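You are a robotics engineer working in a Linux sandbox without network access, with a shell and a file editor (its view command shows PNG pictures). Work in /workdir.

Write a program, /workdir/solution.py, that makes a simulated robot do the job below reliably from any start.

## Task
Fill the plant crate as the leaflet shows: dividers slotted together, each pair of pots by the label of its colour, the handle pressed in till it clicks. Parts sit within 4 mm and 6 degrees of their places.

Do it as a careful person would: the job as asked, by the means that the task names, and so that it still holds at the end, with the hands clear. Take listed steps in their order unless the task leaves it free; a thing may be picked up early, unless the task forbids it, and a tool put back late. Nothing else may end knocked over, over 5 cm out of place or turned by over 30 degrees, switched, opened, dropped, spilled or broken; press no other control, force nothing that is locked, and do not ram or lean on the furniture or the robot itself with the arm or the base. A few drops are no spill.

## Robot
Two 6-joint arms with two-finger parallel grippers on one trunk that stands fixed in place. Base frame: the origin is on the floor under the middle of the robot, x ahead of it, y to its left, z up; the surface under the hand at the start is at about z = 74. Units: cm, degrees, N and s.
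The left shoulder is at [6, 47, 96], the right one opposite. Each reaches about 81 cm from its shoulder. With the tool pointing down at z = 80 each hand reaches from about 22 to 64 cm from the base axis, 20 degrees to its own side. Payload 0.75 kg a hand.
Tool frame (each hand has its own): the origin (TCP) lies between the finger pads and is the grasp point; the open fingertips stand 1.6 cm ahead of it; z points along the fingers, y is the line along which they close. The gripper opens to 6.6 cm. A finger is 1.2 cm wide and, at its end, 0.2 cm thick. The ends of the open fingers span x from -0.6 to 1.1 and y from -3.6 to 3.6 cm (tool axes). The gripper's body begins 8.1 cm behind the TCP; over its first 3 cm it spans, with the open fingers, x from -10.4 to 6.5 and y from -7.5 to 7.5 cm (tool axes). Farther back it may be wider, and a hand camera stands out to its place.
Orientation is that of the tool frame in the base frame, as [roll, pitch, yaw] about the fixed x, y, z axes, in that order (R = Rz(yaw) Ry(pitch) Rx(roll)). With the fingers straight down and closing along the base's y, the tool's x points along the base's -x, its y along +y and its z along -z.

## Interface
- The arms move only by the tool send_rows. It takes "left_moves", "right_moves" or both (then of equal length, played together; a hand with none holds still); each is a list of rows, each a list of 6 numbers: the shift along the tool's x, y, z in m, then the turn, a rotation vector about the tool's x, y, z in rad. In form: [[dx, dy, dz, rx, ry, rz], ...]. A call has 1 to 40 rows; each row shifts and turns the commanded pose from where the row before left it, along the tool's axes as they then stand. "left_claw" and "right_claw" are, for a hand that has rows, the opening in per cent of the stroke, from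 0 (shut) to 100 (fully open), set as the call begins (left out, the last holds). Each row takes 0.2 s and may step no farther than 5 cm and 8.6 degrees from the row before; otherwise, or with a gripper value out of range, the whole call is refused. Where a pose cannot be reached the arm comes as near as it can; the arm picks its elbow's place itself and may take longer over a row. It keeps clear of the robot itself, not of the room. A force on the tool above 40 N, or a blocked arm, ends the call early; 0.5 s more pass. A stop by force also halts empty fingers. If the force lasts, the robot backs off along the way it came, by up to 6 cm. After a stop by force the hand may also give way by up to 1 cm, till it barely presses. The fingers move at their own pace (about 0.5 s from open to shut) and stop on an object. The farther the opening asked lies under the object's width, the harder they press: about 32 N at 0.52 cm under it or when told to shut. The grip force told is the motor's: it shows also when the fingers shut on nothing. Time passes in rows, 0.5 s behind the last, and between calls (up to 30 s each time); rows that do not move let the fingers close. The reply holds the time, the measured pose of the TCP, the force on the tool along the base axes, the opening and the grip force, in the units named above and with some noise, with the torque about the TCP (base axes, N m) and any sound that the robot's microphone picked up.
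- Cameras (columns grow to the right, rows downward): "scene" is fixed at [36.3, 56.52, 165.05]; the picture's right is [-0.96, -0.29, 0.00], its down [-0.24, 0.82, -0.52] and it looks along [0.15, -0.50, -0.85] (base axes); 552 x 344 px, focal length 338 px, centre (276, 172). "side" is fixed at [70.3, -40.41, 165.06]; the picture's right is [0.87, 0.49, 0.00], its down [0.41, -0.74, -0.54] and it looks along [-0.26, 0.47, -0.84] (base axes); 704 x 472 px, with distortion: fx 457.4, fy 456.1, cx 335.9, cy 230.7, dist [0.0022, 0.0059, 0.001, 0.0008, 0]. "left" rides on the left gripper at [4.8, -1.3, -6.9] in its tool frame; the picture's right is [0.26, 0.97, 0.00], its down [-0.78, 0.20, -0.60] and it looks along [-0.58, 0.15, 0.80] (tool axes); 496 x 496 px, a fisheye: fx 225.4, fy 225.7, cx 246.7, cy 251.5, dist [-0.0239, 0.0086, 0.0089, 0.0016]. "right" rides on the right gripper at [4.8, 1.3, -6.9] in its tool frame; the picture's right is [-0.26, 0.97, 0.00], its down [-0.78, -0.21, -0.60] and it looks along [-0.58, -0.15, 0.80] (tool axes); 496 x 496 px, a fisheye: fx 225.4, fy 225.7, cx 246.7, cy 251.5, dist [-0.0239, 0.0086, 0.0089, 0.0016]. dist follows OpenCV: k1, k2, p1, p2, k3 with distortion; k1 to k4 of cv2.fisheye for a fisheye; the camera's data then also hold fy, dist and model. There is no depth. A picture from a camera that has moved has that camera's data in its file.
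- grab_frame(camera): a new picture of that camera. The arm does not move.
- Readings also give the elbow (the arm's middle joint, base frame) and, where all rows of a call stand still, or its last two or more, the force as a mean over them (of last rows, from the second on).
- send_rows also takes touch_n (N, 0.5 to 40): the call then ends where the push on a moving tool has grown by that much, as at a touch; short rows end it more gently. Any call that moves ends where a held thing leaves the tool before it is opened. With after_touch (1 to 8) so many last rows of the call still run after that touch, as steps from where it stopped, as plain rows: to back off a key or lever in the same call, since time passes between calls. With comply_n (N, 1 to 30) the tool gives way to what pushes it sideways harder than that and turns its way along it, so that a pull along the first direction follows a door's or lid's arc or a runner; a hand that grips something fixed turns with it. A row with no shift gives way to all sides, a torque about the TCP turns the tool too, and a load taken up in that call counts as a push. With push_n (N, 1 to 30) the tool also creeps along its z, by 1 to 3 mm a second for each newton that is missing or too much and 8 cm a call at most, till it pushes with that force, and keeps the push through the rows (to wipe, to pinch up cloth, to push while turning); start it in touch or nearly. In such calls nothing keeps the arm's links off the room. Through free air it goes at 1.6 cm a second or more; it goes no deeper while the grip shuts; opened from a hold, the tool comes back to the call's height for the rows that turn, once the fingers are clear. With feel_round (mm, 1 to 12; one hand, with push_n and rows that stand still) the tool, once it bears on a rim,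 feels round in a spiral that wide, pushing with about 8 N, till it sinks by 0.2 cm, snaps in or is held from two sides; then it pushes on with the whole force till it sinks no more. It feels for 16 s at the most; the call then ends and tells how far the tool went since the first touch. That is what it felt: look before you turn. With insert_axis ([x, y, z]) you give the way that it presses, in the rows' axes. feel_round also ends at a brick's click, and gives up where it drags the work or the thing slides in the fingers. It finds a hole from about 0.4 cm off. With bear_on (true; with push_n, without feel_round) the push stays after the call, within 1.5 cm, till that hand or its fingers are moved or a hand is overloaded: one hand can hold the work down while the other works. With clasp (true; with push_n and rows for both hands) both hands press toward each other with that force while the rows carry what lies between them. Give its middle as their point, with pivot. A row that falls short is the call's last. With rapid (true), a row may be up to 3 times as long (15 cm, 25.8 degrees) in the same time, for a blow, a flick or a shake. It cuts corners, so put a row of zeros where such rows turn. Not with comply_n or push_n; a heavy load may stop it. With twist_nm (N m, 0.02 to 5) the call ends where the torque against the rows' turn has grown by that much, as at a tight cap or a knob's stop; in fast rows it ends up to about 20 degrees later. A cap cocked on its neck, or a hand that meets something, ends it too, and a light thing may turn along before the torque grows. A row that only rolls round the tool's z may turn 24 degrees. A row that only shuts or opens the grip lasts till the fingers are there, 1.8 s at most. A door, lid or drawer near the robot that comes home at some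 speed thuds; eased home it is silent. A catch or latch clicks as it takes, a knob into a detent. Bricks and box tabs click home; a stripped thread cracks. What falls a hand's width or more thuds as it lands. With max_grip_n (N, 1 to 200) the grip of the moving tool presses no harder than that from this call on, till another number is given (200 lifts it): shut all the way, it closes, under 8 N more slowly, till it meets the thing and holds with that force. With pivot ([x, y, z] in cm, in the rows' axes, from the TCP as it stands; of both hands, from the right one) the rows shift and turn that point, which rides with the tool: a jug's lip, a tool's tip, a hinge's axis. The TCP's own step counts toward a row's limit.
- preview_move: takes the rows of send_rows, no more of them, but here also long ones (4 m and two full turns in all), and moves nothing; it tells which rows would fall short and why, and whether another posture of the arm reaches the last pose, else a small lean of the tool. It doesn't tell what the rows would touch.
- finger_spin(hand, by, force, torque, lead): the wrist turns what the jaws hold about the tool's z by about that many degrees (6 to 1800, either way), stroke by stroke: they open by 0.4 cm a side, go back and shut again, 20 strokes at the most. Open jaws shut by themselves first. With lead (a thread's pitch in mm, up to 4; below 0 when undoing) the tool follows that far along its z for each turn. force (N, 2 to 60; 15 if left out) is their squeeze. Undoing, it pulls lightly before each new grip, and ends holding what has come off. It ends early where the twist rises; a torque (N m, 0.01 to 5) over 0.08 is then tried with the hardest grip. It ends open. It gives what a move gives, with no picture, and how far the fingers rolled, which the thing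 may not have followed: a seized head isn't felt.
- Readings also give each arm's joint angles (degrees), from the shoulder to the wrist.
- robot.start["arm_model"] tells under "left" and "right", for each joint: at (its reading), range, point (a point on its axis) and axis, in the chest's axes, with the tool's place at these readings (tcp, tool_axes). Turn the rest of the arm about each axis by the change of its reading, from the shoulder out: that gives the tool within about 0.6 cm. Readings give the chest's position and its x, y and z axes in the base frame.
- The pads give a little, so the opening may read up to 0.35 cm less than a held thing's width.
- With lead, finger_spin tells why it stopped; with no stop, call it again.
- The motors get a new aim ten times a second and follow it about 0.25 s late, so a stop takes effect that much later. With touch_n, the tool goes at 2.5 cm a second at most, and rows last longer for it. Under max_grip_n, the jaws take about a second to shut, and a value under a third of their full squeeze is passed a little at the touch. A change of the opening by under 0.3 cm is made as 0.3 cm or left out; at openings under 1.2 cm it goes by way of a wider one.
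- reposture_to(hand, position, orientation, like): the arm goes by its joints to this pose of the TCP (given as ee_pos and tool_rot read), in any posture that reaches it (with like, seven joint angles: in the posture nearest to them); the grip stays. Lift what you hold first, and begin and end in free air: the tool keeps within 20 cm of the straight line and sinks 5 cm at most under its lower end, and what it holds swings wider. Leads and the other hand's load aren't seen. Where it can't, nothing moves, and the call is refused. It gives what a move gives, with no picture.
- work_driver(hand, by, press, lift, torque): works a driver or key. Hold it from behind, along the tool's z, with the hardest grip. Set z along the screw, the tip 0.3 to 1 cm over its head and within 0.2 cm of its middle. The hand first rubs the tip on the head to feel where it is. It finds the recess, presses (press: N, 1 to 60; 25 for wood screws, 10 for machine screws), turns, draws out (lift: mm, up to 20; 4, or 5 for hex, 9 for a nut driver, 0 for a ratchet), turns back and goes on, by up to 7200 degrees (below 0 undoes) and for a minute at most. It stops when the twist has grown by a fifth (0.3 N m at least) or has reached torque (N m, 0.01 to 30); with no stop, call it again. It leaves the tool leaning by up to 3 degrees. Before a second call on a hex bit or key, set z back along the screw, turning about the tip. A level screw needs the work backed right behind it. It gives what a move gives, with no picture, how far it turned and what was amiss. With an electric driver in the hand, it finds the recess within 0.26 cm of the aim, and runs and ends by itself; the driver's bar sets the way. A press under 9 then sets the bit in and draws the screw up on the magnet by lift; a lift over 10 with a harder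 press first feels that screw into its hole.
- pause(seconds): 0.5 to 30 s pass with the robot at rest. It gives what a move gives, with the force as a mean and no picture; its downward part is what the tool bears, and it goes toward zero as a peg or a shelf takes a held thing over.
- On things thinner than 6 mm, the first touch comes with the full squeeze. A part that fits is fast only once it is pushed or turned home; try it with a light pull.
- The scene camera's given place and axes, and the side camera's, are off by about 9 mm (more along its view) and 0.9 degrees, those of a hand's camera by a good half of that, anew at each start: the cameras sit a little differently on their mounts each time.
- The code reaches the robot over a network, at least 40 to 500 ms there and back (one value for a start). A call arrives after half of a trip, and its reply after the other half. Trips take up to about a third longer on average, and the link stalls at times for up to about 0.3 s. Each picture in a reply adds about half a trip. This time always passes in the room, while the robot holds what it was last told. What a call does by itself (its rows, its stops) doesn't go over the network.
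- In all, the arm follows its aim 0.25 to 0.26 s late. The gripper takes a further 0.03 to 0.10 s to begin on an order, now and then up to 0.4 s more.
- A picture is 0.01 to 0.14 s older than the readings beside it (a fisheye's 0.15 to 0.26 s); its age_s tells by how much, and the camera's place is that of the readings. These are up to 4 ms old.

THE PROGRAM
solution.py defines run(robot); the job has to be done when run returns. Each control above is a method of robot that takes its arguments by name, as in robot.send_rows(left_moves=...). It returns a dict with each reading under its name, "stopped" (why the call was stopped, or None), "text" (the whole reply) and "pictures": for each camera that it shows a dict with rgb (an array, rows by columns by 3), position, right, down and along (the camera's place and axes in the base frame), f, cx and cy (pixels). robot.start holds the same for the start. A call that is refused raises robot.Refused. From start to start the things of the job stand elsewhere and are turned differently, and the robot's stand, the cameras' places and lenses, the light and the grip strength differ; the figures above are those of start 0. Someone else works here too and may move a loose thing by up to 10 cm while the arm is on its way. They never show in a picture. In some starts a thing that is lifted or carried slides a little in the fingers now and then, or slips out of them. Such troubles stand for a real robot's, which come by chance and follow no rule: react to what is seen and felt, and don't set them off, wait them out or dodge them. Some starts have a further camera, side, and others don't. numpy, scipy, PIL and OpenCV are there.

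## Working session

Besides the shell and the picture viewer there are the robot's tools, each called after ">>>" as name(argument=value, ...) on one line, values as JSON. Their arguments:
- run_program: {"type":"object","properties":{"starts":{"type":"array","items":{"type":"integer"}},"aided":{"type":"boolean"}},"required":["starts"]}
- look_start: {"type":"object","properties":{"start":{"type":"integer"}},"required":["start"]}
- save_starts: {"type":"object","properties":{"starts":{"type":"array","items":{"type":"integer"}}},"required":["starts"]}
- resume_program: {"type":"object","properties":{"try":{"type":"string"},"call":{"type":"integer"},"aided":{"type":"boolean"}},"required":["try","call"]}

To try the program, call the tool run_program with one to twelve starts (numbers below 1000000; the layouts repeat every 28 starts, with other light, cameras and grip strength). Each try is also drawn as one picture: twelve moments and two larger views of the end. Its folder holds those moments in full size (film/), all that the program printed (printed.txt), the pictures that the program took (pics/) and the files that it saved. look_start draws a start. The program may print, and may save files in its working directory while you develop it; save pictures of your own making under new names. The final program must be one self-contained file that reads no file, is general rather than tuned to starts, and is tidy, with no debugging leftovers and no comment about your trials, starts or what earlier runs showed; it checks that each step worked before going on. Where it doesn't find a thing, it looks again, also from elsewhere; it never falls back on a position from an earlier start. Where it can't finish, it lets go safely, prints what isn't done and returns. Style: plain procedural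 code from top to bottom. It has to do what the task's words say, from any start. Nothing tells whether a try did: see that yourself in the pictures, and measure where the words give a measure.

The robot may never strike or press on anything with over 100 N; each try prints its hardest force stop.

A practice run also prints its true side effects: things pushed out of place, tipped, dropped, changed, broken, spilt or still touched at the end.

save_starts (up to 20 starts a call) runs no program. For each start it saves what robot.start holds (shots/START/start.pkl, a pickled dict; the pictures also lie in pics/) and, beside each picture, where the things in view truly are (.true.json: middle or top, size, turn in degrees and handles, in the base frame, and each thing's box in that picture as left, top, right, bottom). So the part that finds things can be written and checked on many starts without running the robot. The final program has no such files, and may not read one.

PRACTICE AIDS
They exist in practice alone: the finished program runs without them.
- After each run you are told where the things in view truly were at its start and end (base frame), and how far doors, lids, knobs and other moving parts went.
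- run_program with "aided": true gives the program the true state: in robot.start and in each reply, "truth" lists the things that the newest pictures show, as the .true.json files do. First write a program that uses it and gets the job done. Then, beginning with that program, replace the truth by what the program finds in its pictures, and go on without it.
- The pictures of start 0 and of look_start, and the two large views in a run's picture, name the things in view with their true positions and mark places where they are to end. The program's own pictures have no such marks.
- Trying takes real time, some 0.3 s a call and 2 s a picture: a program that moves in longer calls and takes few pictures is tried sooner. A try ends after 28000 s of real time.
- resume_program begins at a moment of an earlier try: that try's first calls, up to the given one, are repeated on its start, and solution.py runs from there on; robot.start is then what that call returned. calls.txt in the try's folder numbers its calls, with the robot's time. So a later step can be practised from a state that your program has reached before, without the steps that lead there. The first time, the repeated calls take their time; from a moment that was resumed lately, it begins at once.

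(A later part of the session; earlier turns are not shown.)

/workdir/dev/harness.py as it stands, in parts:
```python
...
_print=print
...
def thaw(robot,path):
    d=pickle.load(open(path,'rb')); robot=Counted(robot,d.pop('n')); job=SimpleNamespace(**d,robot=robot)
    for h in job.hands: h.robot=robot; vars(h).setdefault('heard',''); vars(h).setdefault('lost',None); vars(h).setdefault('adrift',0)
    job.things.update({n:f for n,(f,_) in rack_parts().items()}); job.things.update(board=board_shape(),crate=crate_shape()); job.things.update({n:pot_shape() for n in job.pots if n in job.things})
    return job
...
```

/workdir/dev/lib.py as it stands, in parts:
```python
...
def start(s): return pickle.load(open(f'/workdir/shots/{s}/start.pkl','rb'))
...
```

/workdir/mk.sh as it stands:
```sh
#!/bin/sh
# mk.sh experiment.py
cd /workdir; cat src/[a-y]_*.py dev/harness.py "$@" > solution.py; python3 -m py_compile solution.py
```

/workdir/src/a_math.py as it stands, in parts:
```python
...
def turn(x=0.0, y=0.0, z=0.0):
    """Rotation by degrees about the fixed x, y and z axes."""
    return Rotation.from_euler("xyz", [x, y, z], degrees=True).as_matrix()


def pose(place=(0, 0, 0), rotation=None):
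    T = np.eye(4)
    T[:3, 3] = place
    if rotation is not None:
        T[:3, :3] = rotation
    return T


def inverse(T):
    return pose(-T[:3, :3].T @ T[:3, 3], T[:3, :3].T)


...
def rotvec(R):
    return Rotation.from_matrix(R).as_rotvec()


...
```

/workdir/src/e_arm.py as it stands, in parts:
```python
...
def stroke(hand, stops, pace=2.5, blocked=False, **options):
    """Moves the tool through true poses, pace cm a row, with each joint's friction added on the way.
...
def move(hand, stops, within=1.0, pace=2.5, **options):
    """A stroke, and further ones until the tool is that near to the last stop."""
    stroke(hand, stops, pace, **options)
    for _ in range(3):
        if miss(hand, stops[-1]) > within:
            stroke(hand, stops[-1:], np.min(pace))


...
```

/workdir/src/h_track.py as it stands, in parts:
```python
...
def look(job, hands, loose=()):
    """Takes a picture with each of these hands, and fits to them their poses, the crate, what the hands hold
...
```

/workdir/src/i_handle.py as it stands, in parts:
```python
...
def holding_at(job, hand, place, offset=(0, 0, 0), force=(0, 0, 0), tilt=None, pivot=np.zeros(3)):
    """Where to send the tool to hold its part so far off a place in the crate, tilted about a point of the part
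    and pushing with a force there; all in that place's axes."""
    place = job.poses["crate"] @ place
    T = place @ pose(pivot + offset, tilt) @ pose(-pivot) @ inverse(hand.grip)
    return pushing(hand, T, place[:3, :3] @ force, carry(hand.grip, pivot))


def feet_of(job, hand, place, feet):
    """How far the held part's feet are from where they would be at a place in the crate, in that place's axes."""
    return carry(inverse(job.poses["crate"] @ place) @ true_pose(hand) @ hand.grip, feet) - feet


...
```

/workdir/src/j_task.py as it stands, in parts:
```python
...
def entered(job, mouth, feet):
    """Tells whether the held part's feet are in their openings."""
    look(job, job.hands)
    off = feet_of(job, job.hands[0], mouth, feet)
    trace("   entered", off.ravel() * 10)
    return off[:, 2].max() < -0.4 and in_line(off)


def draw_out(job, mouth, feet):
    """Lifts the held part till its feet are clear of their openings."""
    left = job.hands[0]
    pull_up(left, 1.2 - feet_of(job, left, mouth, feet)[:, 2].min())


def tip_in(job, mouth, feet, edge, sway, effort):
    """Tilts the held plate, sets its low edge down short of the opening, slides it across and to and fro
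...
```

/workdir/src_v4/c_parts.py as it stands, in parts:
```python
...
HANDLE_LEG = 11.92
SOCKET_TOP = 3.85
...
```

```bash
cd /workdir; cat > dev/x15.py <<'E'

def run(robot):
    t=robot.start['time']
    import glob
    for d,n in (('035_start4',276),('035_start18',302)):
        line=[l for l in open(f'/workdir/runs/{d}/calls.txt') if l.startswith(f'{n} ')][0]
        if abs(float(line.split()[1])-t)<3: break
    job=thaw(robot,f'/workdir/runs/{d}/look_{n}.pkl'); left,right=job.hands
    mouth0, feet = pose((0, 0, SOCKET_TOP)), np.array([(0, HANDLE_LEG, 0), (0, -HANDLE_LEG, 0)])
    for x,y,a in ((0,0,0),(.15,0,0),(-.15,0,0),(0,.15,0),(0,-.15,0),(0,0,.7),(0,0,-.7),(0,0,0)):
        mouth=mouth0@pose((x,y,0),turn(z=a))
        ok=tip_in(job,mouth,feet,-0.3,0.2,0.7)
        _print((x,y,a),ok,feet_of(job,left,mouth0,feet).ravel()*10,np.degrees(rotvec((inverse(left.grasp)@inverse(left.grip))[:3,:3])))
        draw_out(job,mouth0,feet)
E
./mk.sh dev/x15.py; grep -E "^276 " runs/035_start4/calls.txt; grep -E "^302 " runs/035_start18/calls.txt
```

```text
276 463.4 s grab_frame
302 508.6 s grab_frame
```

>>> resume_program(try="035_start4", call=276, aided=true)

```text
start 4: the program ran to its end; ended at 613 s after 77 calls; force stops 1, the hardest at 40 N; side effects: crate handle is still touched; crate pot does not stay where it was left; crate label does not stay where it was left; crate pot does not stay where it was left; crate body does not stay where it was left; crate label does not stay where it was left; picture: runs/036_start4/film.png
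truly, at the start (base frame, cm): short divider middle [49.5, 23.3, 76.8], turned -90.0 degrees; short divider middle [53.5, 23.3, 76.8], turned -90.0 degrees; long divider middle [57.5, 23.3, 76.8], turned -90.0 degrees; potted purple pup middle [66.6, -37.1, 78.3], turned 29.0 degrees; potted purple pup middle [52.2, -47.4, 78.3], turned 117.0 degrees; purple label middle [41.5, 15.8, 79.8], turned -90.0 degrees; potted green pup middle [45.2, -31.4, 78.3], turned 143.0 degrees; potted green pup middle [57.4, -39.9, 78.3], turned -84.0 degrees; green label middle [41.5, 30.8, 79.8], turned -90.0 degrees; potted yellow pup middle [43.0, -16.2, 78.3], turned -81.0 degrees; potted yellow pup middle [45.0, -44.7, 78.3], turned -83.0 degrees; yellow label middle [41.5, 23.3, 79.8], turned -90.0 degrees; crate handle middle [65.3, 23.3, 82.4], turned -90.0 degrees; blue potting board middle [52.5, -5.2, 76.1], turned -90.0 degrees; plant crate middle [57.0, -5.2, 77.1], turned -90.0 degrees
truly, at the end (base frame, cm): short divider middle [28.6, 4.4, 76.1], turned -68.0 degrees; short divider middle [34.4, 7.2, 77.8], turned -68.0 degrees; long divider middle [31.5, 5.8, 76.9], turned -154.0 degrees; potted purple pup middle [36.4, 6.4, 80.6], turned -13.0 degrees; potted purple pup middle [34.3, 12.3, 78.8], turned 92.0 degrees; purple label middle [38.6, 2.8, 83.2], turned -153.0 degrees; potted green pup middle [30.7, 3.6, 78.9], turned 93.0 degrees; potted green pup middle [28.5, 9.5, 77.1], turned -126.0 degrees; green label middle [32.8, 0.0, 81.5], turned -153.0 degrees; potted yellow pup middle [25.6, 1.1, 77.4], turned -148.0 degrees; potted yellow pup middle [23.1, 6.9, 75.5], turned -121.0 degrees; yellow label middle [27.1, -2.8, 79.8], turned -153.0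 degrees; crate handle middle [40.2, 0.0, 88.4], turned -89.0 degrees; plant crate middle [31.6, 5.7, 76.9], turned -154.0 degrees; blue potting board middle [52.5, -5.2, 76.1], turned -90.0 degrees
(0, 0, 0) True [  1.33   0.84 -14.68   0.92   0.84 -14.64] [5.67 0.63 0.66]
(0.15, 0, 0) True [  0.65   0.8  -11.87   0.5    0.8  -12.87] [ 6.08 -2.14  0.56]
(-0.15, 0, 0) True [  1.39   0.99 -13.04   0.88   0.99 -14.77] [ 8.85 -1.89  0.5 ]
(0, 0.15, 0) True [  1.41   0.71 -12.18   0.22   0.72 -10.59] [11.39 -1.12  0.85]
(0, -0.15, 0) True [ 0.55  0.59 -9.22  0.2   0.6  -7.41] [13.6   0.02  1.25]
(0, 0, 0.7) False [ -0.61  -1.23 -18.95  -4.2   -0.44   0.09] [17.5   6.69  2.78]
(0, 0, -0.7) False [-4.7   1.35 -1.29 16.45  2.51  9.1 ] [18.79  6.95  2.52]
(0, 0, 0) False [ -4.54  -1.33 -19.58  -4.95  -0.34   2.09] [24.62 11.06  4.9 ]
```

>>> resume_program(try="035_start18", call=302, aided=true)

```text
start 18: the program ran to its end; ended at 602 s after 58 calls; force stops 0; side effects: crate handle is still touched; picture: runs/037_start18/film.png
truly, at the start (base frame, cm): short divider middle [44.5, 33.3, 76.8], turned -90.0 degrees; short divider middle [48.5, 33.3, 76.8], turned -90.0 degrees; long divider middle [52.5, 33.3, 76.8], turned -90.0 degrees; potted purple pup middle [59.6, -21.3, 78.3], turned 110.0 degrees; potted purple pup middle [41.7, -26.2, 78.3], turned -96.0 degrees; purple label middle [36.5, 25.8, 79.8], turned -90.0 degrees; potted green pup middle [42.0, -38.1, 78.3], turned -153.0 degrees; potted green pup middle [56.0, -30.8, 78.3], turned -117.0 degrees; green label middle [36.5, 40.8, 79.8], turned -90.0 degrees; potted yellow pup middle [31.6, -7.2, 78.3], turned 155.0 degrees; potted yellow pup middle [33.8, 3.3,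 78.3], turned -75.0 degrees; yellow label middle [36.5, 33.3, 79.8], turned -90.0 degrees; crate handle middle [60.3, 33.3, 82.4], turned -90.0 degrees; blue potting board middle [47.5, 4.8, 76.1], turned -90.0 degrees; plant crate middle [52.0, 4.8, 77.1], turned -90.0 degrees
truly, at the end (base frame, cm): short divider middle [39.1, -1.1, 77.1], turned 3.0 degrees; short divider middle [38.6, 5.5, 77.1], turned 4.0 degrees; long divider middle [38.8, 2.2, 77.1], turned -87.0 degrees; potted purple pup middle [35.1, 8.7, 78.9], turned 146.0 degrees; potted purple pup middle [41.8, 9.0, 78.9], turned -68.0 degrees; purple label middle [45.4, 9.2, 80.1], turned -86.0 degrees; potted green pup middle [42.1, 2.5, 78.9], turned -114.0 degrees; potted green pup middle [35.6, 1.9, 78.9], turned -77.0 degrees; green label middle [45.8, 2.5, 80.1], turned -87.0 degrees; potted yellow pup middle [42.6, -4.1, 78.9], turned 148.0 degrees; potted yellow pup middle [36.0, -4.6, 78.9], turned -82.0 degrees; yellow label middle [46.3, -4.0, 80.1], turned -86.0 degrees; crate handle middle [38.6, 1.7, 87.1], turned -87.0 degrees; plant crate middle [38.8, 2.2, 77.1], turned -86.0 degrees; blue potting board middle [47.5, 4.8, 76.1], turned -90.0 degrees
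(0, 0, 0) True [ -0.54   0.79 -10.57   0.07   0.79 -11.45] [ 1.55 -0.49  0.63]
(0.15, 0, 0) True [-0.02  1.49 -7.44  0.62  1.5  -9.31] [ 1.88 -0.47  0.63]
(-0.15, 0, 0) False [-3.17 -2.85  0.75 -3.13 -2.84 -0.67] [ 1.92 -1.2   0.73]
(0, 0.15, 0) True [ -0.36   1.84  -8.74   0.37   1.85 -10.57] [ 1.87 -0.92  0.64]
(0, -0.15, 0) False [-3.3  -3.99  0.45 -3.7  -3.99 -0.66] [ 1.83 -1.27  0.65]
(0, 0, 0.7) False [-3.59 -1.72  0.34 -1.37 -1.71 -0.43] [ 1.72 -1.79  0.54]
(0, 0, -0.7) False [-0.61 -2.4   0.75 -5.08 -2.36 -0.49] [ 1.72 -2.66  0.41]
(0, 0, 0) False [-3.21 -2.02  0.74 -3.92 -2.02 -0.77] [ 1.66 -3.79  0.36]
```

```bash
cd /workdir; cat > dev/x15.py <<'E'

def feel_in(job, mouth, feet, radius):
    left = job.hands[0]
    circles = [(r * np.cos(a), r * np.sin(a), -0.5)
               for a, r in zip(np.linspace(0, 4 * np.pi, 17), np.linspace(0.2, radius, 17))]
    stroke(left, [holding_at(job, left, mouth, offset) for offset in [(0, 0, -0.2), *circles, (0, 0, -0.7)]], 0.25, True)
    return entered(job, mouth, feet)

def run(robot):
    t=robot.start['time']
    for d,n in (('035_start4',276),('035_start18',302)):
        line=[l for l in open(f'/workdir/runs/{d}/calls.txt') if l.startswith(f'{n} ')][0]
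        if abs(float(line.split()[1])-t)<3: break
    job=thaw(robot,f'/workdir/runs/{d}/look_{n}.pkl'); left,right=job.hands
    mouth0, feet = pose((0, 0, SOCKET_TOP)), np.array([(0, HANDLE_LEG, 0), (0, -HANDLE_LEG, 0)])
    for x,y,a in ((0,0,0),(.15,0,0),(-.15,0,0),(0,.15,0),(0,-.15,0),(0,0,.7),(0,0,-.7),(0,0,0)):
        mouth=mouth0@pose((x,y,0),turn(z=a))
        move(left, [holding_at(job, left, mouth, (0, 0, 0.5))], 0.15, 0.5)
        look(job, job.hands)
        ok=feel_in(job,mouth,feet,0.45)
        _print((x,y,a),ok,feet_of(job,left,mouth0,feet).ravel()*10,np.degrees(rotvec((inverse(left.grasp)@inverse(left.grip))[:3,:3])))
        draw_out(job,mouth0,feet)
E
./mk.sh dev/x15.py
```

```text
(no output)
```

>>> resume_program(try="035_start4", call=276, aided=true)

```text
start 4: the program ran to its end; ended at 623 s after 85 calls; force stops 0; side effects: crate handle is still touched; picture: runs/038_start4/film.png
truly, at the start (base frame, cm): short divider middle [49.5, 23.3, 76.8], turned -90.0 degrees; short divider middle [53.5, 23.3, 76.8], turned -90.0 degrees; long divider middle [57.5, 23.3, 76.8], turned -90.0 degrees; potted purple pup middle [66.6, -37.1, 78.3], turned 29.0 degrees; potted purple pup middle [52.2, -47.4, 78.3], turned 117.0 degrees; purple label middle [41.5, 15.8, 79.8], turned -90.0 degrees; potted green pup middle [45.2, -31.4, 78.3], turned 143.0 degrees; potted green pup middle [57.4, -39.9, 78.3], turned -84.0 degrees; green label middle [41.5, 30.8, 79.8], turned -90.0 degrees; potted yellow pup middle [43.0, -16.2, 78.3], turned -81.0 degrees; potted yellow pup middle [45.0, -44.7, 78.3], turned -83.0 degrees; yellow label middle [41.5, 23.3, 79.8], turned -90.0 degrees; crate handle middle [65.3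, 23.3, 82.4], turned -90.0 degrees; blue potting board middle [52.5, -5.2, 76.1], turned -90.0 degrees; plant crate middle [57.0, -5.2, 77.1], turned -90.0 degrees
truly, at the end (base frame, cm): short divider middle [39.6, -3.4, 77.1], turned -5.0 degrees; short divider middle [40.1, 3.1, 77.1], turned -5.0 degrees; long divider middle [39.8, -0.2, 77.1], turned -95.0 degrees; potted purple pup middle [43.6, 6.3, 78.9], turned 60.0 degrees; potted purple pup middle [37.1, 6.8, 78.9], turned 162.0 degrees; purple label middle [47.4, 5.8, 80.1], turned -95.0 degrees; potted green pup middle [43.3, -0.4, 78.9], turned 157.0 degrees; potted green pup middle [36.6, 0.2, 78.9], turned -56.0 degrees; green label middle [46.9, -0.8, 80.1], turned -95.0 degrees; potted yellow pup middle [43.2, -5.9, 78.9], turned -83.0 degrees; potted yellow pup middle [36.0, -6.3, 78.9], turned -50.0 degrees; yellow label middle [46.3, -7.3, 80.1], turned -95.0 degrees; crate handle middle [38.7, 7.7, 86.4], turned -83.0 degrees; plant crate middle [39.8, -0.2, 77.1], turned -95.0 degrees; blue potting board middle [52.5, -5.2, 76.1], turned -90.0 degrees
(0, 0, 0) False [-7.42  0.8   0.46 -5.4   0.81  0.25] [-0.55 -0.68  0.15]
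(0.15, 0, 0) True [ 0.11  0.98 -8.61  0.51  0.98 -9.89] [-1.04 -0.6   0.15]
(-0.15, 0, 0) True [ 0.75  0.88 -6.3   1.49  0.89 -7.88] [ 1.74 -0.21  0.24]
(0, 0.15, 0) False [  0.39  -0.48 -10.91  -5.64  -0.14   0.21] [ 0.3   3.67 -0.09]
(0, -0.15, 0) True [ 0.12 -0.29 -8.35  0.17 -0.29 -7.34] [0.85 4.58 0.37]
(0, 0, 0.7) False [ -0.33  -0.81 -18.42 -15.26   0.53   1.91] [ 4.77 15.52 -0.09]
(0, 0, -0.7) False [-35.47  39.03 -22.19 -43.5   39.5   -9.65] [ 2.56 23.25  0.1 ]
(0, 0, 0) False [-65.01  75.14 -17.34 -60.71  75.25 -11.57] [ 0.37 34.77 -0.33]
```

>>> resume_program(try="035_start18", call=302, aided=true)

```text
start 18: the program ran to its end; ended at 625 s after 62 calls; force stops 0; side effects: crate handle is still touched; picture: runs/039_start18/film.png
truly, at the start (base frame, cm): short divider middle [44.5, 33.3, 76.8], turned -90.0 degrees; short divider middle [48.5, 33.3, 76.8], turned -90.0 degrees; long divider middle [52.5, 33.3, 76.8], turned -90.0 degrees; potted purple pup middle [59.6, -21.3, 78.3], turned 110.0 degrees; potted purple pup middle [41.7, -26.2, 78.3], turned -96.0 degrees; purple label middle [36.5, 25.8, 79.8], turned -90.0 degrees; potted green pup middle [42.0, -38.1, 78.3], turned -153.0 degrees; potted green pup middle [56.0, -30.8, 78.3], turned -117.0 degrees; green label middle [36.5, 40.8, 79.8], turned -90.0 degrees; potted yellow pup middle [31.6, -7.2, 78.3], turned 155.0 degrees; potted yellow pup middle [33.8, 3.3, 78.3], turned -75.0 degrees; yellow label middle [36.5, 33.3, 79.8], turned -90.0 degrees; crate handle middle [60.3, 33.3, 82.4], turned -90.0 degrees; blue potting board middle [47.5, 4.8, 76.1], turned -90.0 degrees; plant crate middle [52.0, 4.8, 77.1], turned -90.0 degrees
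truly, at the end (base frame, cm): short divider middle [39.0, -1.1, 77.1], turned 4.0 degrees; short divider middle [38.5, 5.5, 77.1], turned 4.0 degrees; long divider middle [38.7, 2.2, 77.1], turned -86.0 degrees; potted purple pup middle [35.0, 8.7, 78.9], turned 146.0 degrees; potted purple pup middle [41.6, 9.1, 78.9], turned -68.0 degrees; purple label middle [45.3, 9.2, 80.1], turned -86.0 degrees; potted green pup middle [42.0, 2.5, 78.9], turned -114.0 degrees; potted green pup middle [35.5, 1.9, 78.9], turned -77.0 degrees; green label middle [45.7, 2.6, 80.1], turned -86.0 degrees; potted yellow pup middle [42.5, -4.1, 78.9], turned 148.0 degrees; potted yellow pup middle [35.9, -4.6, 78.9], turned -82.0 degrees; yellow label middle [46.2, -4.0, 80.1], turned -86.0 degrees; crate handle middle [39.1, 2.0, 87.4], turned -86.0 degrees; plant crate middle [38.7, 2.2, 77.1], turned -86.0 degrees; blue potting board middle [47.5, 4.8, 76.1], turned -90.0 degrees
(0, 0, 0) True [ -0.38   1.47  -7.11   0.65   1.53 -12.1 ] [ 1.58 -2.18  0.49]
(0.15, 0, 0) True [ 0.34  1.3  -5.88  0.48  1.32 -9.37] [ 1.51 -2.97  0.29]
(-0.15, 0, 0) False [-4.02 -0.86  1.04 -6.22 -0.85 -0.8 ] [-0.03 -4.01  0.19]
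(0, 0.15, 0) True [-0.11  0.92 -7.73  0.78  0.92 -8.49] [-0.28 -3.9   0.17]
(0, -0.15, 0) False [-0.44  0.77 -3.85  0.47  0.82 -8.67] [-1.13 -4.88 -0.12]
(0, 0, 0.7) True [ -0.5    1.07  -9.69   1.5    1.1  -12.42] [-0.76 -4.82 -0.08]
(0, 0, -0.7) False [ 1.18 -1.64  0.14 -2.32 -1.61 -0.24] [-1.14 -5.5  -0.07]
(0, 0, 0) True [ 1.11  0.2  -4.36  0.74  0.21 -5.58] [-2.54 -5.92 -0.1 ]
```

```bash
cd /workdir; ls; wc -l src/*.py dev/harness.py; cat mk.sh; cat dev/harness.py
```

```text
__pycache__
dev
mk.sh
pics
runs
shots
solution.py
src
src_v1
src_v2
src_v3
src_v4
start0
   69 src/a_math.py
   77 src/b_shape.py
  121 src/c_parts.py
  197 src/d_fit.py
  225 src/e_arm.py
   50 src/f_find.py
  210 src/g_look.py
  176 src/h_track.py
  170 src/i_handle.py
  448 src/j_task.py
   88 src/k_run.py
   55 dev/harness.py
 1886 total
#!/bin/sh
# mk.sh experiment.py
cd /workdir; cat src/[a-y]_*.py dev/harness.py "$@" > solution.py; python3 -m py_compile solution.py

# ---- development harness
import pickle,time,os
np.set_printoptions(suppress=True,linewidth=220,precision=2)
DEG=np.array([1,1,1,57.3,57.3,57.3]); MM=np.array([10,10,10,57.3,57.3,57.3])
_print=print
def print(*a,**k):
    with open('log.txt','a') as f: _print(*a,**k,file=f)
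class Counted:
    def __init__(s,robot,n=0): s.robot,s.n,s.start,s.Refused,s.last=robot,n,robot.start,robot.Refused,robot.start
    def __getattr__(s,k):
        f=getattr(s.robot,k)
        def g(**a):
            r=f(**a); s.n+=1; s.last=r if 'time' in r else s.last
            if r.get('truth'): s.truth=r['truth']
            if r.get('stopped'): print('  STOP',s.n,r['stopped'])
            for key in r:
                if not key.startswith(('left_','right_','chest')) and 'allow a turn' not in key and key not in ('time','text','stopped','pictures','truth','taken'): print('  KEY',s.n,key,str(r[key])[:150])
            return r
        return g
def draw(pic,cam,things,poses,names=None,s=2):
    im=cv2.resize(pic['rgb'][:,:,::-1],None,fx=s,fy=s,interpolation=cv2.INTER_CUBIC)
    for n in names or things:
        if not len(things[n]['edges']): continue
        l=scan(pic,cam,n,things,poses,2)
        if l is None: continue
        o,t=nearest_edges(l['strength'])
        for (u,v),oo,tt in zip(l['uv'],o,t):
            cv2.circle(im,(int((u+.5)*s*16-8),int((v+.5)*s*16-8)),int(7*s),(0,255,0) if abs(oo)<.9 and tt>.3 else (0,0,255),-1,cv2.LINE_AA,4)
    return im
def frozen(job):
    hands=[SimpleNamespace(**{k:v for k,v in vars(h).items() if k!='robot'}) for h in job.hands]
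    d={k:v for k,v in vars(job).items() if k not in('robot','hands','views')}
    d['views']=[({k:v for k,v in p.items() if k!='smooth'},c,n) for p,c,n in job.views]
    return dict(d,hands=hands,n=job.robot.n)
VERB=1
def trace_look(job,tally):
    if VERB: print(f'  look {job.robot.n}',' '.join(f'{c[0]}:{n.split()[0][:5]} {a}/{b}' for (c,n),(a,b) in tally.items()))
    pickle.dump(frozen(job),open(f'look_{job.robot.n:03d}.pkl','wb'))
def checkpoint(job):
    pickle.dump(frozen(job),open(f'look_{job.robot.n:03d}.pkl','wb')); print('checkpoint',job.robot.n)
def thaw(robot,path):
    d=pickle.load(open(path,'rb')); robot=Counted(robot,d.pop('n')); job=SimpleNamespace(**d,robot=robot)
    for h in job.hands: h.robot=robot; vars(h).setdefault('heard',''); vars(h).setdefault('lost',None); vars(h).setdefault('adrift',0)
    job.things.update({n:f for n,(f,_) in rack_parts().items()}); job.things.update(board=board_shape(),crate=crate_shape()); job.things.update({n:pot_shape() for n in job.pots if n in job.things})
    return job
def true_of(job,word): return [(t['centre'],t['yaw'],t['tilt']) for t in getattr(job.robot,'truth',[]) if word in t['name']]
def new_job(robot):
    robot=Counted(robot)
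    return SimpleNamespace(robot=robot,hands=[make_hand(robot,n) for n in('left','right')],things={},poses={},seats={},pots={},views=[])
def report(t): _print(t); print(t)
def trace(*a,**k): print(*a,**k)
def trace_slide(hand,grip):
    d=step_between(hand.grip,grip)*MM; tcp=(inverse(grip)[:3,3]-inverse(hand.grip)[:3,3])*10
    if np.abs(tcp).max()>2.5 or np.abs(d[3:]).max()>2.5: print('   SLIDE',hand.holds,tcp,d[3:])
```

```bash
cd /workdir; cat src/a_math.py src/b_shape.py src/c_parts.py src/d_fit.py
```

```text
from functools import lru_cache
from itertools import product
from types import SimpleNamespace

import numpy as np
import cv2
from scipy.optimize import linear_sum_assignment
from scipy.spatial import ConvexHull
from scipy.spatial.transform import Rotation
from scipy.ndimage import gaussian_filter1d

# ---------------------------------------------------------------- poses (4 x 4, cm)


def turn(x=0.0, y=0.0, z=0.0):
    """Rotation by degrees about the fixed x, y and z axes."""
    return Rotation.from_euler("xyz", [x, y, z], degrees=True).as_matrix()


def pose(place=(0, 0, 0), rotation=None):
    T = np.eye(4)
    T[:3, 3] = place
    if rotation is not None:
        T[:3, :3] = rotation
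    return T


def inverse(T):
    return pose(-T[:3, :3].T @ T[:3, 3], T[:3, :3].T)


def carry(T, points):
    return np.asarray(points, float) @ T[:3, :3].T + T[:3, 3]


def rotvec(R):
    return Rotation.from_matrix(R).as_rotvec()


def nudge(T, step):
    """T shifted by step[:3] and turned about its own origin by step[3:], in the outer axes."""
    return pose(T[:3, 3] + step[:3], Rotation.from_rotvec(step[3:]).as_matrix() @ T[:3, :3])


def raised(T, height):
    return pose(T[:3, 3] + (0, 0, height), T[:3, :3])


def backed(T, distance):
    """A tool pose drawn back along its fingers."""
    return T @ pose((0, 0, -distance))


def step_between(A, B):
    return np.r_[B[:3, 3] - A[:3, 3], rotvec(B[:3, :3] @ A[:3, :3].T)]


def heading(T):
    return np.degrees(np.arctan2(T[1, 0], T[0, 0]))


def unit(v):
    v = np.asarray(v, float)
    return v / (np.linalg.norm(v, axis=-1, keepdims=True) + 1e-12)


def skew(v):
    return np.array([[0, -v[2], v[1]], [v[2], 0, -v[0]], [-v[1], v[0], 0]])


# ---------------------------------------------------------------- shapes
# A shape has edges, which are looked for in pictures, and convex solids, which hide edges.
# An edge sample is a row: point, tangent, way into the face, kind of colour change on that way, radius, flare.
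# With a radius the sample is the outline of a round bar or cone about that point; its sign tells the side.

ANY, BRIGHT, DARK, WARM, BLUE, RED, STEEL = range(7)


def edge_strength(kind, change):
    """How strongly these changes of colour are of their kinds."""
    red, green, blue = np.moveaxis(change, -1, 0)
    light = 0.6 * red + 0.4 * green
    return np.choose(kind, [0.6 * np.linalg.norm(change, axis=-1), light, -light, 0.9 * (red - blue) + 0.2 * green,
                            1.2 * (blue - red), 1.2 * (red - green), np.hypot(1.2 * (blue - red), 0.1 * light)])


def line(a, b, inward=(0, 0, 0), colour=ANY, radius=0.0, spacing=0.4, margin=0.1):
    a, b = np.array(a, float), np.array(b, float)
    length = np.linalg.norm(b - a)
    count = max(1, int(round(length / spacing)))
    free = max(0.0, 1 - 2 * margin / length)
    share = 0.5 + free * ((np.arange(count) + 0.5) / count - 0.5)
    radius = np.broadcast_to(radius, 2)
    rows = np.tile(np.r_[a, unit(b - a), inward, colour, 0.0, np.diff(np.abs(radius)) / length], (count, 1))
    rows[:, :3] += share[:, None] * (b - a)
    rows[:, 10] = np.interp(share, [0, 1], radius)
    return rows


def outline(corners, normal, colour, closed=True, **options):
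    """Border of a flat face whose corners run anticlockwise about its normal."""
    corners = np.array(corners, float)
    pairs = list(zip(corners, np.roll(corners, -1, axis=0)))
    return np.vstack([line(a, b, np.cross(normal, b - a), colour, **options)
                      for a, b in pairs[:None if closed else -1]])


def rectangle(x0, x1, y0, y1, z, colour, **options):
    return outline([(x0, y0, z), (x1, y0, z), (x1, y1, z), (x0, y1, z)], (0, 0, 1), colour, **options)


def circle(x, y, z, radius, colour, count=16):
    angle = np.arange(count) * 2 * np.pi / count
    out = np.c_[np.cos(angle), np.sin(angle), 0 * angle]
    return np.c_[out * radius + (x, y, z), np.cross((0, 0, 1), out), -out, np.tile((colour, 0, 0), (count, 1))]


def placed(T, edges):
    return np.c_[carry(T, edges[:, :3]), edges[:, 3:6] @ T[:3, :3].T, edges[:, 6:9] @ T[:3, :3].T, edges[:, 9:]]


def bar(a, b, radius, colour, **options):
    radius = np.array(radius, float)
    return np.vstack([line(a, b, colour=colour, radius=side * radius, **options) for side in (1, -1)])


def uprights(x0, x1, y0, y1, z0, z1, **options):
    return np.vstack([line((x, y, z0), (x, y, z1), **options) for x in (x0, x1) for y in (y0, y1)])


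def hull(points):
    """A convex solid: its planes and its corners."""
    points = np.array(points, float)
    return np.unique(ConvexHull(points).equations.round(6), axis=0), points


def box(x0, x1, y0, y1, z0, z1):
    return hull([(x, y, z) for x in (x0, x1) for y in (y0, y1) for z in (z0, z1)])


def shape(edges, solids):
    corners = np.vstack([points for _, points in solids] or [np.zeros(3)])
    middle = (corners.min(0) + corners.max(0)) / 2
    return {"edges": np.vstack(edges or [np.zeros((0, 12))]), "solids": solids, "corners": corners,
            "middle": middle, "size": np.linalg.norm(corners - middle, axis=1).max()}

# ---------------------------------------------------------------- the kit, each part in its own axes
# Board: origin in the middle of its top. Other parts: origin in the middle of their foot.
# x runs across a part, y along it, z up.

BOARD_TOP = 75.2
BOARD_THICKNESS = 1.2
BOARD_BLUE = (120, 145, 175)
RACK_Y = 28.5
RIM = 3.25
FLOOR = 0.6
POT_RIM = 4.43
POT_RADIUS = 2.25
HANDLE_BAR = 12.6
HANDLE_LEG = 11.92
SOCKET_TOP = 3.85
TIP = 1.664
ROWS = {"purple": 6.6, "green": 0.0, "yellow": -6.6}


def board_shape():
    edges, solids = [rectangle(-16, 16, -43, 43, 0, BLUE, spacing=1.5)], []
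    blocks = [(-12, -10, 0, 10.5, 2.2)]
    blocks += [(-4.5, 6.5, y, 0.5, 1.3) for y in (-5, 5)] + [(11.8, 14.2, y, 1.2, 3.05) for y in (-11.9, 11.9)]
    for x0, x1, y, half, top in blocks:
        span = (x0, x1, RACK_Y + y - half, RACK_Y + y + half)
        edges += [rectangle(*span, top, BRIGHT), uprights(*span, 0.3, top)]
        solids.append(box(*span, 0, top))
    return shape(edges, solids)


def crate_shape():
    x, y, groove, deep = 6.41, 9.72, 0.26, 0.4
    half = [(-x, -y)]
    for at in (-3.3, 3.3):
        half += [(-x, at - groove), (-x - deep, at - groove), (-x - deep, at + groove), (-x, at + groove)]
    half += [(-x, y), (-groove, y), (-groove, y + deep), (groove, y + deep), (groove, y)]
    edges = [rectangle(-7.52, 7.52, -10.83, 10.83, RIM, BRIGHT, spacing=0.5),
             outline([(s * a, s * b, RIM) for s in (1, -1) for a, b in half], (0, 0, 1), BRIGHT, spacing=0.5)]
    edges += [rectangle(6.78, 7.16, at - 0.54, at + 0.54, RIM, DARK) for at in ROWS.values()]
    solids = []
    for s in (1, -1):
        socket = (-1.4, 1.4, *sorted((s * 10.84, s * 13.03)))
        edges += [rectangle(*socket, SOCKET_TOP, BRIGHT), circle(0, s * HANDLE_LEG, SOCKET_TOP, 0.36, DARK, 10)]
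        solids += [box(*socket, 0, SOCKET_TOP), box(s * x, s * 7.52, -10.83, 10.83, 0, RIM),
                   box(-7.52, 7.52, s * y, s * 10.83, 0, RIM)]
    return shape(edges, solids)


def plate(corners, thickness, pieces, colour):
    """A flat part from its outline in y and z; pieces are the boxes (y0, y1, z0, z1) that fill it."""
    edges = [outline([(x, y, z) for y, z in corners], (1, 0, 0), colour, spacing=0.25)
             for x in (-thickness / 2, thickness / 2)]
    edges += [line((-thickness / 2, y, z), (thickness / 2, y, z), spacing=0.1, margin=0.05) for y, z in corners]
    return shape(edges, [box(-thickness / 2, thickness / 2, *piece) for piece in pieces])


def divider_shape(half, notches, upward):
    root, mouth = 1.3, 2.6 * upward
    comb = [(at + side * 0.25, z) for at in notches for side, z in ((-1, mouth), (-1, root), (1, root), (1, mouth))]
    corners = [(-half, mouth)] + comb + [(half, mouth), (half, 2.6 - mouth), (-half, 2.6 - mouth)]
    teeth = np.reshape([-half] + [at + side * 0.25 for at in notches for side in (-1, 1)] + [half], (-1, 2))
    return plate(corners, 0.4, [(-half, half, root, 2.6 - mouth)] + [(*tooth, 0, 2.6) for tooth in teeth], ANY)


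def label_shape():
    half = [(0.23, 0), (0.5, 0.55), (0.5, 6.22), (2.1, 6.22), (2.1, 8.6)]
    return plate(half + [(-y, z) for y, z in half[::-1]], 0.29, [(-0.5, 0.5, 0.55, 6.3), (-2.1, 2.1, 6.22, 8.6)], ANY)


def handle_shape():
    edges, ends, solids = [bar((0, -4.3, HANDLE_BAR), (0, 4.3, HANDLE_BAR), 0.99, RED)], [], []
    for s in (1, -1):
        bend = [(0, s * (HANDLE_LEG - 2 + 2 * np.cos(angle)), HANDLE_BAR - 2 + 2 * np.sin(angle))
                for angle in np.linspace(0, np.pi / 2, 5)]
        wire = [(0, s * HANDLE_LEG, 0.2)] + bend + [(0, s * 4.6, HANDLE_BAR)]
        ends.append(placed(pose((0, s * 4.5, HANDLE_BAR), turn(x=90)), circle(0, 0, 0, 0.82, ANY, 12)))
        edges += [bar(a, b, 0.3, STEEL) for a, b in zip(wire, wire[1:])] + [circle(*wire[0][:2], 0.1, 0.25, STEEL, 12)]
        solids.append(hull(np.vstack([circle(*point, 0.29, ANY, 6)[:, :3] for point in wire[:2]])))
    return shape(edges + ends, solids + [hull(np.vstack(ends)[:, :3])])


@lru_cache
def pot_shape():
    ends = np.vstack([circle(0, 0, 0, 1.63, WARM, 24), circle(0, 0, POT_RIM, POT_RADIUS, WARM, 32)])
    sides = ends.copy()
    sides[:, 6:9] = np.outer(np.sign(1 - ends[:, 2]), (0, 0, 1))
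    edges = [ends, sides, circle(0, 0, POT_RIM, 1.98, DARK, 32),
             bar((0, 0, 0.2), (0, 0, 3.38), (1.67, POT_RADIUS), WARM, spacing=0.3),
             bar((0, 0, 3.38), (0, 0, POT_RIM), POT_RADIUS, WARM, spacing=0.25)]
    clay, plant = ((0, 1.58), (3.4, 2.15), (POT_RIM - 0.05, 2.15)), ((POT_RIM, 1.8), (5.3, 1.9), (6.1, 1.0))
    return shape(edges, [hull([point for z, radius in rings for point in circle(0, 0, z, radius, ANY, 10)[:, :3]])
                         for rings in (clay, plant)])


def finger_edges(gap):
    """The edges of the fingers that their camera sees, in the tool's axes."""
    edges = []
    for s in (1, -1):
        y = s * gap / 2
        edges += [line((0.775, y, TIP), (-0.207, y, TIP), (0, 0, -1), DARK, spacing=0.15, margin=0.15),
                  line((-0.207, y, TIP), (-2.23, y + s * 0.557, -4), (1, 0, 0), DARK, spacing=0.3, margin=0.2),
                  line((0.775, y + s * 0.2, TIP), (1.523, y + s * 1.756, -2), (0, -s, 0), DARK,
                       spacing=0.25, margin=0.2)]
    return shape(edges, [])


def gripper_shape(gap, tool):
    """Solids a little larger than the gripper, whose tool frame is at this pose."""
    slices = ((-0.35, 0.9, 0.35, 1.8), (-1.6, 1.7, 1.9, -2), (-2.4, 2.6, 4.2, -4), (-2.4, 2.6, 4.2, -8.1))
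    pieces = [[(x, s * (gap / 2 + out), z) for x0, x1, thick, z in pair for x in (x0, x1) for out in (-0.05, thick)]
              for s in (1, -1) for pair in (slices[:2], slices[1:])]
    return shape([], [hull(carry(tool, points)) for points in pieces + [box(-10.4, 3, -7.5, 7.5, -14, -7.6)[1]]])



def gripper_points(gap):
    """Points all over the outside of the fingers, the camera and the front of the gripper's body."""
    slices = ((-0.2, 0.8, 0.2, TIP), (-0.8, 1.1, 0.9, 0), (-1.5, 1.5, 1.8, -2), (-2.2, 2.4, 4, -4))
    return np.array([(x, s * (gap / 2 + thick), z) for s in (1, -1) for x0, x1, thick, z in slices for x in (x0, x1)]
                    + [(x, y, -5.5) for x in (3.5, 6.5) for y in (-3, 0, 3)]
                    + [(x, y, -8.1) for x in np.linspace(-10.4, 6.5, 7) for y in np.linspace(-7.5, 7.5, 7)])

# ---------------------------------------------------------------- fitting shapes to pictures


def camera_pose(picture):
    axes = np.transpose([picture["right"], picture["down"], picture["along"]])
    return pose(picture["position"], Rotation.from_matrix(axes).as_matrix())


def project(picture, points):
    """Pixels of points given in the camera's axes."""
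    x, y, z = np.moveaxis(points, -1, 0)
    if picture.get("model") == "fisheye":
        radius = np.hypot(x, y) + 1e-9
        angle = np.arctan2(radius, z)
        scale = angle * np.polyval(list(picture["dist"][::-1]) + [1], angle ** 2) / radius
    else:
        scale = 1 / np.maximum(z, 1e-3)
    return np.stack([picture["f"] * x * scale + picture["cx"],
                     picture.get("fy", picture["f"]) * y * scale + picture["cy"]], -1)


def in_view(picture, points):
    uv = project(picture, points)
    height, width = picture["rgb"].shape[:2]
    inside = (uv > 4).all(-1) & (uv[..., 0] < width - 5) & (uv[..., 1] < height - 5) & (points[..., 2] > 0)
    if picture.get("model") == "fisheye":
        inside &= np.hypot(uv[..., 0] - width / 2, uv[..., 1] - height / 2) < width / 2 - 8
    return inside


def colours_at(picture, uv):
    if "smooth" not in picture:
        picture["smooth"] = cv2.GaussianBlur(picture["rgb"].astype(np.float32), (0, 0), 0.7)
    grid = uv.astype(np.float32).reshape(len(uv), -1, 2)
    colour = cv2.remap(picture["smooth"], grid, None, cv2.INTER_CUBIC, borderMode=cv2.BORDER_REPLICATE)
    return colour.reshape(*uv.shape[:-1], 3)


def hidden(eye, points, things, poses, skin=0.04):
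    """Which points lie behind a solid, shrunk by the skin, as seen from the eye."""
    behind = np.zeros(len(points), bool)
    ways = unit(points - eye)
    for name, thing in things.items():
        to_middle = carry(poses[name], thing["middle"]) - eye
        near = np.flatnonzero(to_middle @ to_middle - (ways @ to_middle) ** 2 < (thing["size"] + 1) ** 2)
        if not len(near):
            continue
        back = inverse(poses[name])
        start = carry(back, eye)
        rays = carry(back, points[near]) - start
        for planes, _ in thing["solids"]:
            gap = -(planes[:, :3] @ start + planes[:, 3] + skin)
            if (gap > 0).all():
                continue
            slope = rays @ planes[:, :3].T
            at = gap / np.where(np.abs(slope) < 1e-9, 1e-9, slope)
            enter = np.where(slope < 0, at, 0).max(1)
            leave = np.where(slope >= 0, at, 1).min(1)
            behind[near] |= enter < np.minimum(leave, 1)
    return behind


def scan(picture, camera, name, things, poses, reach):
    """Edge strength across each visible edge sample of a thing, up to reach pixels to both sides."""
    points, tangent, inward, kind, radius, flare = np.hsplit(placed(poses[name], things[name]["edges"]), (3, 6, 9, 10, 11))
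    eye, back = poses[camera][:3, 3], inverse(poses[camera])
    ray = points - eye
    aside = np.cross(tangent, ray)
    away = (flare * (tangent * ray).sum(1)[:, None] - np.abs(radius)) / np.linalg.norm(aside, axis=1)[:, None]
    out = away * np.cross(unit(aside), tangent) + np.sign(radius) * np.sqrt(np.maximum(1 - away ** 2, 0)) * unit(aside)
    points, inward, tangent = points + np.abs(radius) * out, inward - np.abs(radius) * out, tangent + flare * out
    keep = in_view(picture, carry(back, points)) & (np.abs(away[:, 0]) < 0.9)
    keep &= (kind[:, 0] != WARM) | (radius[:, 0] != 0) | ((unit(inward) * unit(ray)).sum(1) < 0.15)
    keep &= np.linalg.norm(np.cross(tangent, unit(points - eye)), axis=1) > 0.2
    keep[keep] = ~hidden(eye, points[keep], things, poses)
    if not keep.any():
        return None
    points, tangent, inward, kind = points[keep], tangent[keep], inward[keep], kind[keep].astype(int)
    uv = project(picture, carry(back, points))
    rate = np.stack([project(picture, carry(back, points + d)) - uv for d in np.eye(3) * 1e-3], -1) * 1e3
    along = unit(np.einsum("nij,nj->ni", rate, tangent))
    across = np.c_[-along[:, 1], along[:, 0]]
    rate = np.einsum("ni,nij->nj", across, rate)
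    side = np.where((rate * inward).sum(1) < 0, -1, 1)[:, None]
    across, rate = across * side, rate * side
    offsets = np.arange(-2 * reach - 2, 2 * reach + 3) / 2
    lanes = uv[:, None] + offsets[:, None] * across[:, None]
    colour = sum(colours_at(picture, lanes + k * along[:, None]) for k in (-0.8, 0, 0.8)) / 3
    strength = edge_strength(kind, colour[:, 2:] - colour[:, :-2])
    level = (colour.mean((1, 2))[:, None] + 40) / 170
    return {"camera": camera, "name": name, "points": points, "rate": rate, "uv": uv, "across": across,
            "index": np.flatnonzero(keep), "strength": np.maximum(strength, 0) / level}


def nearest_edges(strength):
    """Offset in pixels and trust of the likeliest edge on each scan line."""
    middle = strength.shape[1] // 2
    inner = strength[:, 1:-1]
    peak = (inner >= strength[:, :-2]) & (inner > strength[:, 2:]) & (inner > 3)
    far = (np.arange(1, strength.shape[1] - 1) - middle) / middle
    merit = peak * inner / (inner + 15) * np.exp(-1.5 * far ** 2)
    best = merit.argmax(1) + 1
    before, top, after = (strength[np.arange(len(best)), best + k] for k in (-1, 0, 1))
    shift = 0.5 * (before - after) / np.minimum(before - 2 * top + after, -1e-6)
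    return (best + np.clip(shift, -1, 1) - middle) / 2, (merit.max(1) > 0) * top / (top + 10)


def edge_jacobian(lines, poses, free):
    J = np.zeros((len(lines["points"]), 6 * len(free)))
    for name, sign in ((lines["name"], 1), (lines["camera"], -1)):
        if name in free:
            k = 6 * free.index(name)
            J[:, k:k + 6] += sign * np.c_[lines["rate"], np.cross(lines["points"] - poses[name][:3, 3], lines["rate"])]
    return J


def tie(a, b, expected, shift, angle, at=(0, 0, 0)):
    """Belief that b stands at the expected pose in a: spreads in cm and degrees, about a point or axes fixed in b."""
    spread = np.r_[np.broadcast_to(shift, 3), np.radians(np.broadcast_to(angle, 3))]
    at = pose(at) if np.ndim(at) == 1 else at
    return a, b, expected @ at, spread, at


def tie_equations(ties, poses, free):
    H, g = np.eye(6 * len(free)) * 1e-6, np.zeros(6 * len(free))
    for a, b, expected, spread, at in ties:
        A, B = poses[a] @ expected, poses[b] @ at
        to_own = np.kron(np.eye(2), A[:3, :3].T) / spread[:, None]
        J = np.zeros((6, 6 * len(free)))
        for name, sign in ((b, 1), (a, -1)):
            if name in free:
                k = 6 * free.index(name)
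                lever = np.eye(6)
                lever[:3, 3:] = -skew(B[:3, 3] - poses[name][:3, 3])
                J[:, k:k + 6] += sign * to_own @ lever
        H += J.T @ J
        g -= J.T @ (to_own @ step_between(A, B))
    return H, g


def scan_all(views, things, poses, reach):
    found = [scan(picture, camera, name, things, poses, reach) for picture, camera, names in views for name in names]
    return [lines for lines in found if lines is not None]


def apply_step(poses, free, step):
    for k, name in enumerate(free):
        poses[name] = nudge(poses[name], step[6 * k:6 * k + 6])


def search(views, things, poses, free, ties, reach):
    """Coarse fit: draws poses from what the ties allow and narrows down on those that meet most edges."""
    found = scan_all(views, things, poses, reach)
    if not found:
        return
    J = np.vstack([edge_jacobian(lines, poses, free) for lines in found])
    strength = np.vstack([lines["strength"] for lines in found])
    random = np.random.default_rng(0)
    pick = random.permutation(len(J))[:400]
    J, strength = J[pick], strength[pick] / (strength[pick] + 12)
    H, g = tie_equations(ties, poses, free)
    expected = np.linalg.solve(H, g)
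    mean, cov = expected, np.linalg.inv(H)
    rows, last = np.arange(len(J)), strength.shape[1] - 1
    for blur in np.geomspace(max(1.0, reach / 6), 0.7, 7):
        merit = gaussian_filter1d(strength, 2 * blur, axis=1, mode="constant")
        merit[:, [0, -1]] = 0
        steps = random.multivariate_normal(mean, cov, 1500, check_valid="ignore")
        column = np.clip(np.rint(2 * steps @ J.T).astype(int) + last // 2, 0, last)
        score = merit[rows, column].mean(1)
        doubt = np.einsum("ni,ij,nj->n", steps - expected, H, steps - expected)
        best = steps[np.argsort(0.002 * doubt * score.max() - score)[:40]]
        mean, cov = best.mean(0), 1.5 * np.cov(best.T) + 0.02 * cov
    apply_step(poses, free, best[:10].mean(0))


def refine(views, things, poses, free, ties, reaches=(4, 3, 2, 2)):
    """Fine fit of the free poses. Returns for each camera and thing: edges met, and edges in view."""
    tally = {}
    for reach in reaches:
        found = scan_all(views, things, poses, reach)
        if not found:
            break
        J = np.vstack([edge_jacobian(lines, poses, free) for lines in found])
        offset, trust = np.hstack([nearest_edges(lines["strength"]) for lines in found])
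        H, g = tie_equations(ties, poses, free)
        step = np.zeros(len(g))
        for width in np.geomspace(reach / 2, 0.2 * reach + 0.1, 5):
            weight = trust / (1 + ((offset - J @ step) / width) ** 2) ** 2
            step = np.linalg.solve(H + J.T @ (weight[:, None] * J), g + J.T @ (weight * offset))
        apply_step(poses, free, step)
        met = (np.abs(offset - J @ step) < 0.9) & (trust > 0.3)
        for lines, part in zip(found, np.split(met, np.cumsum([len(lines["uv"]) for lines in found]))):
            tally[lines["camera"], lines["name"]] = (int(part.sum()), len(part))
    return tally
```

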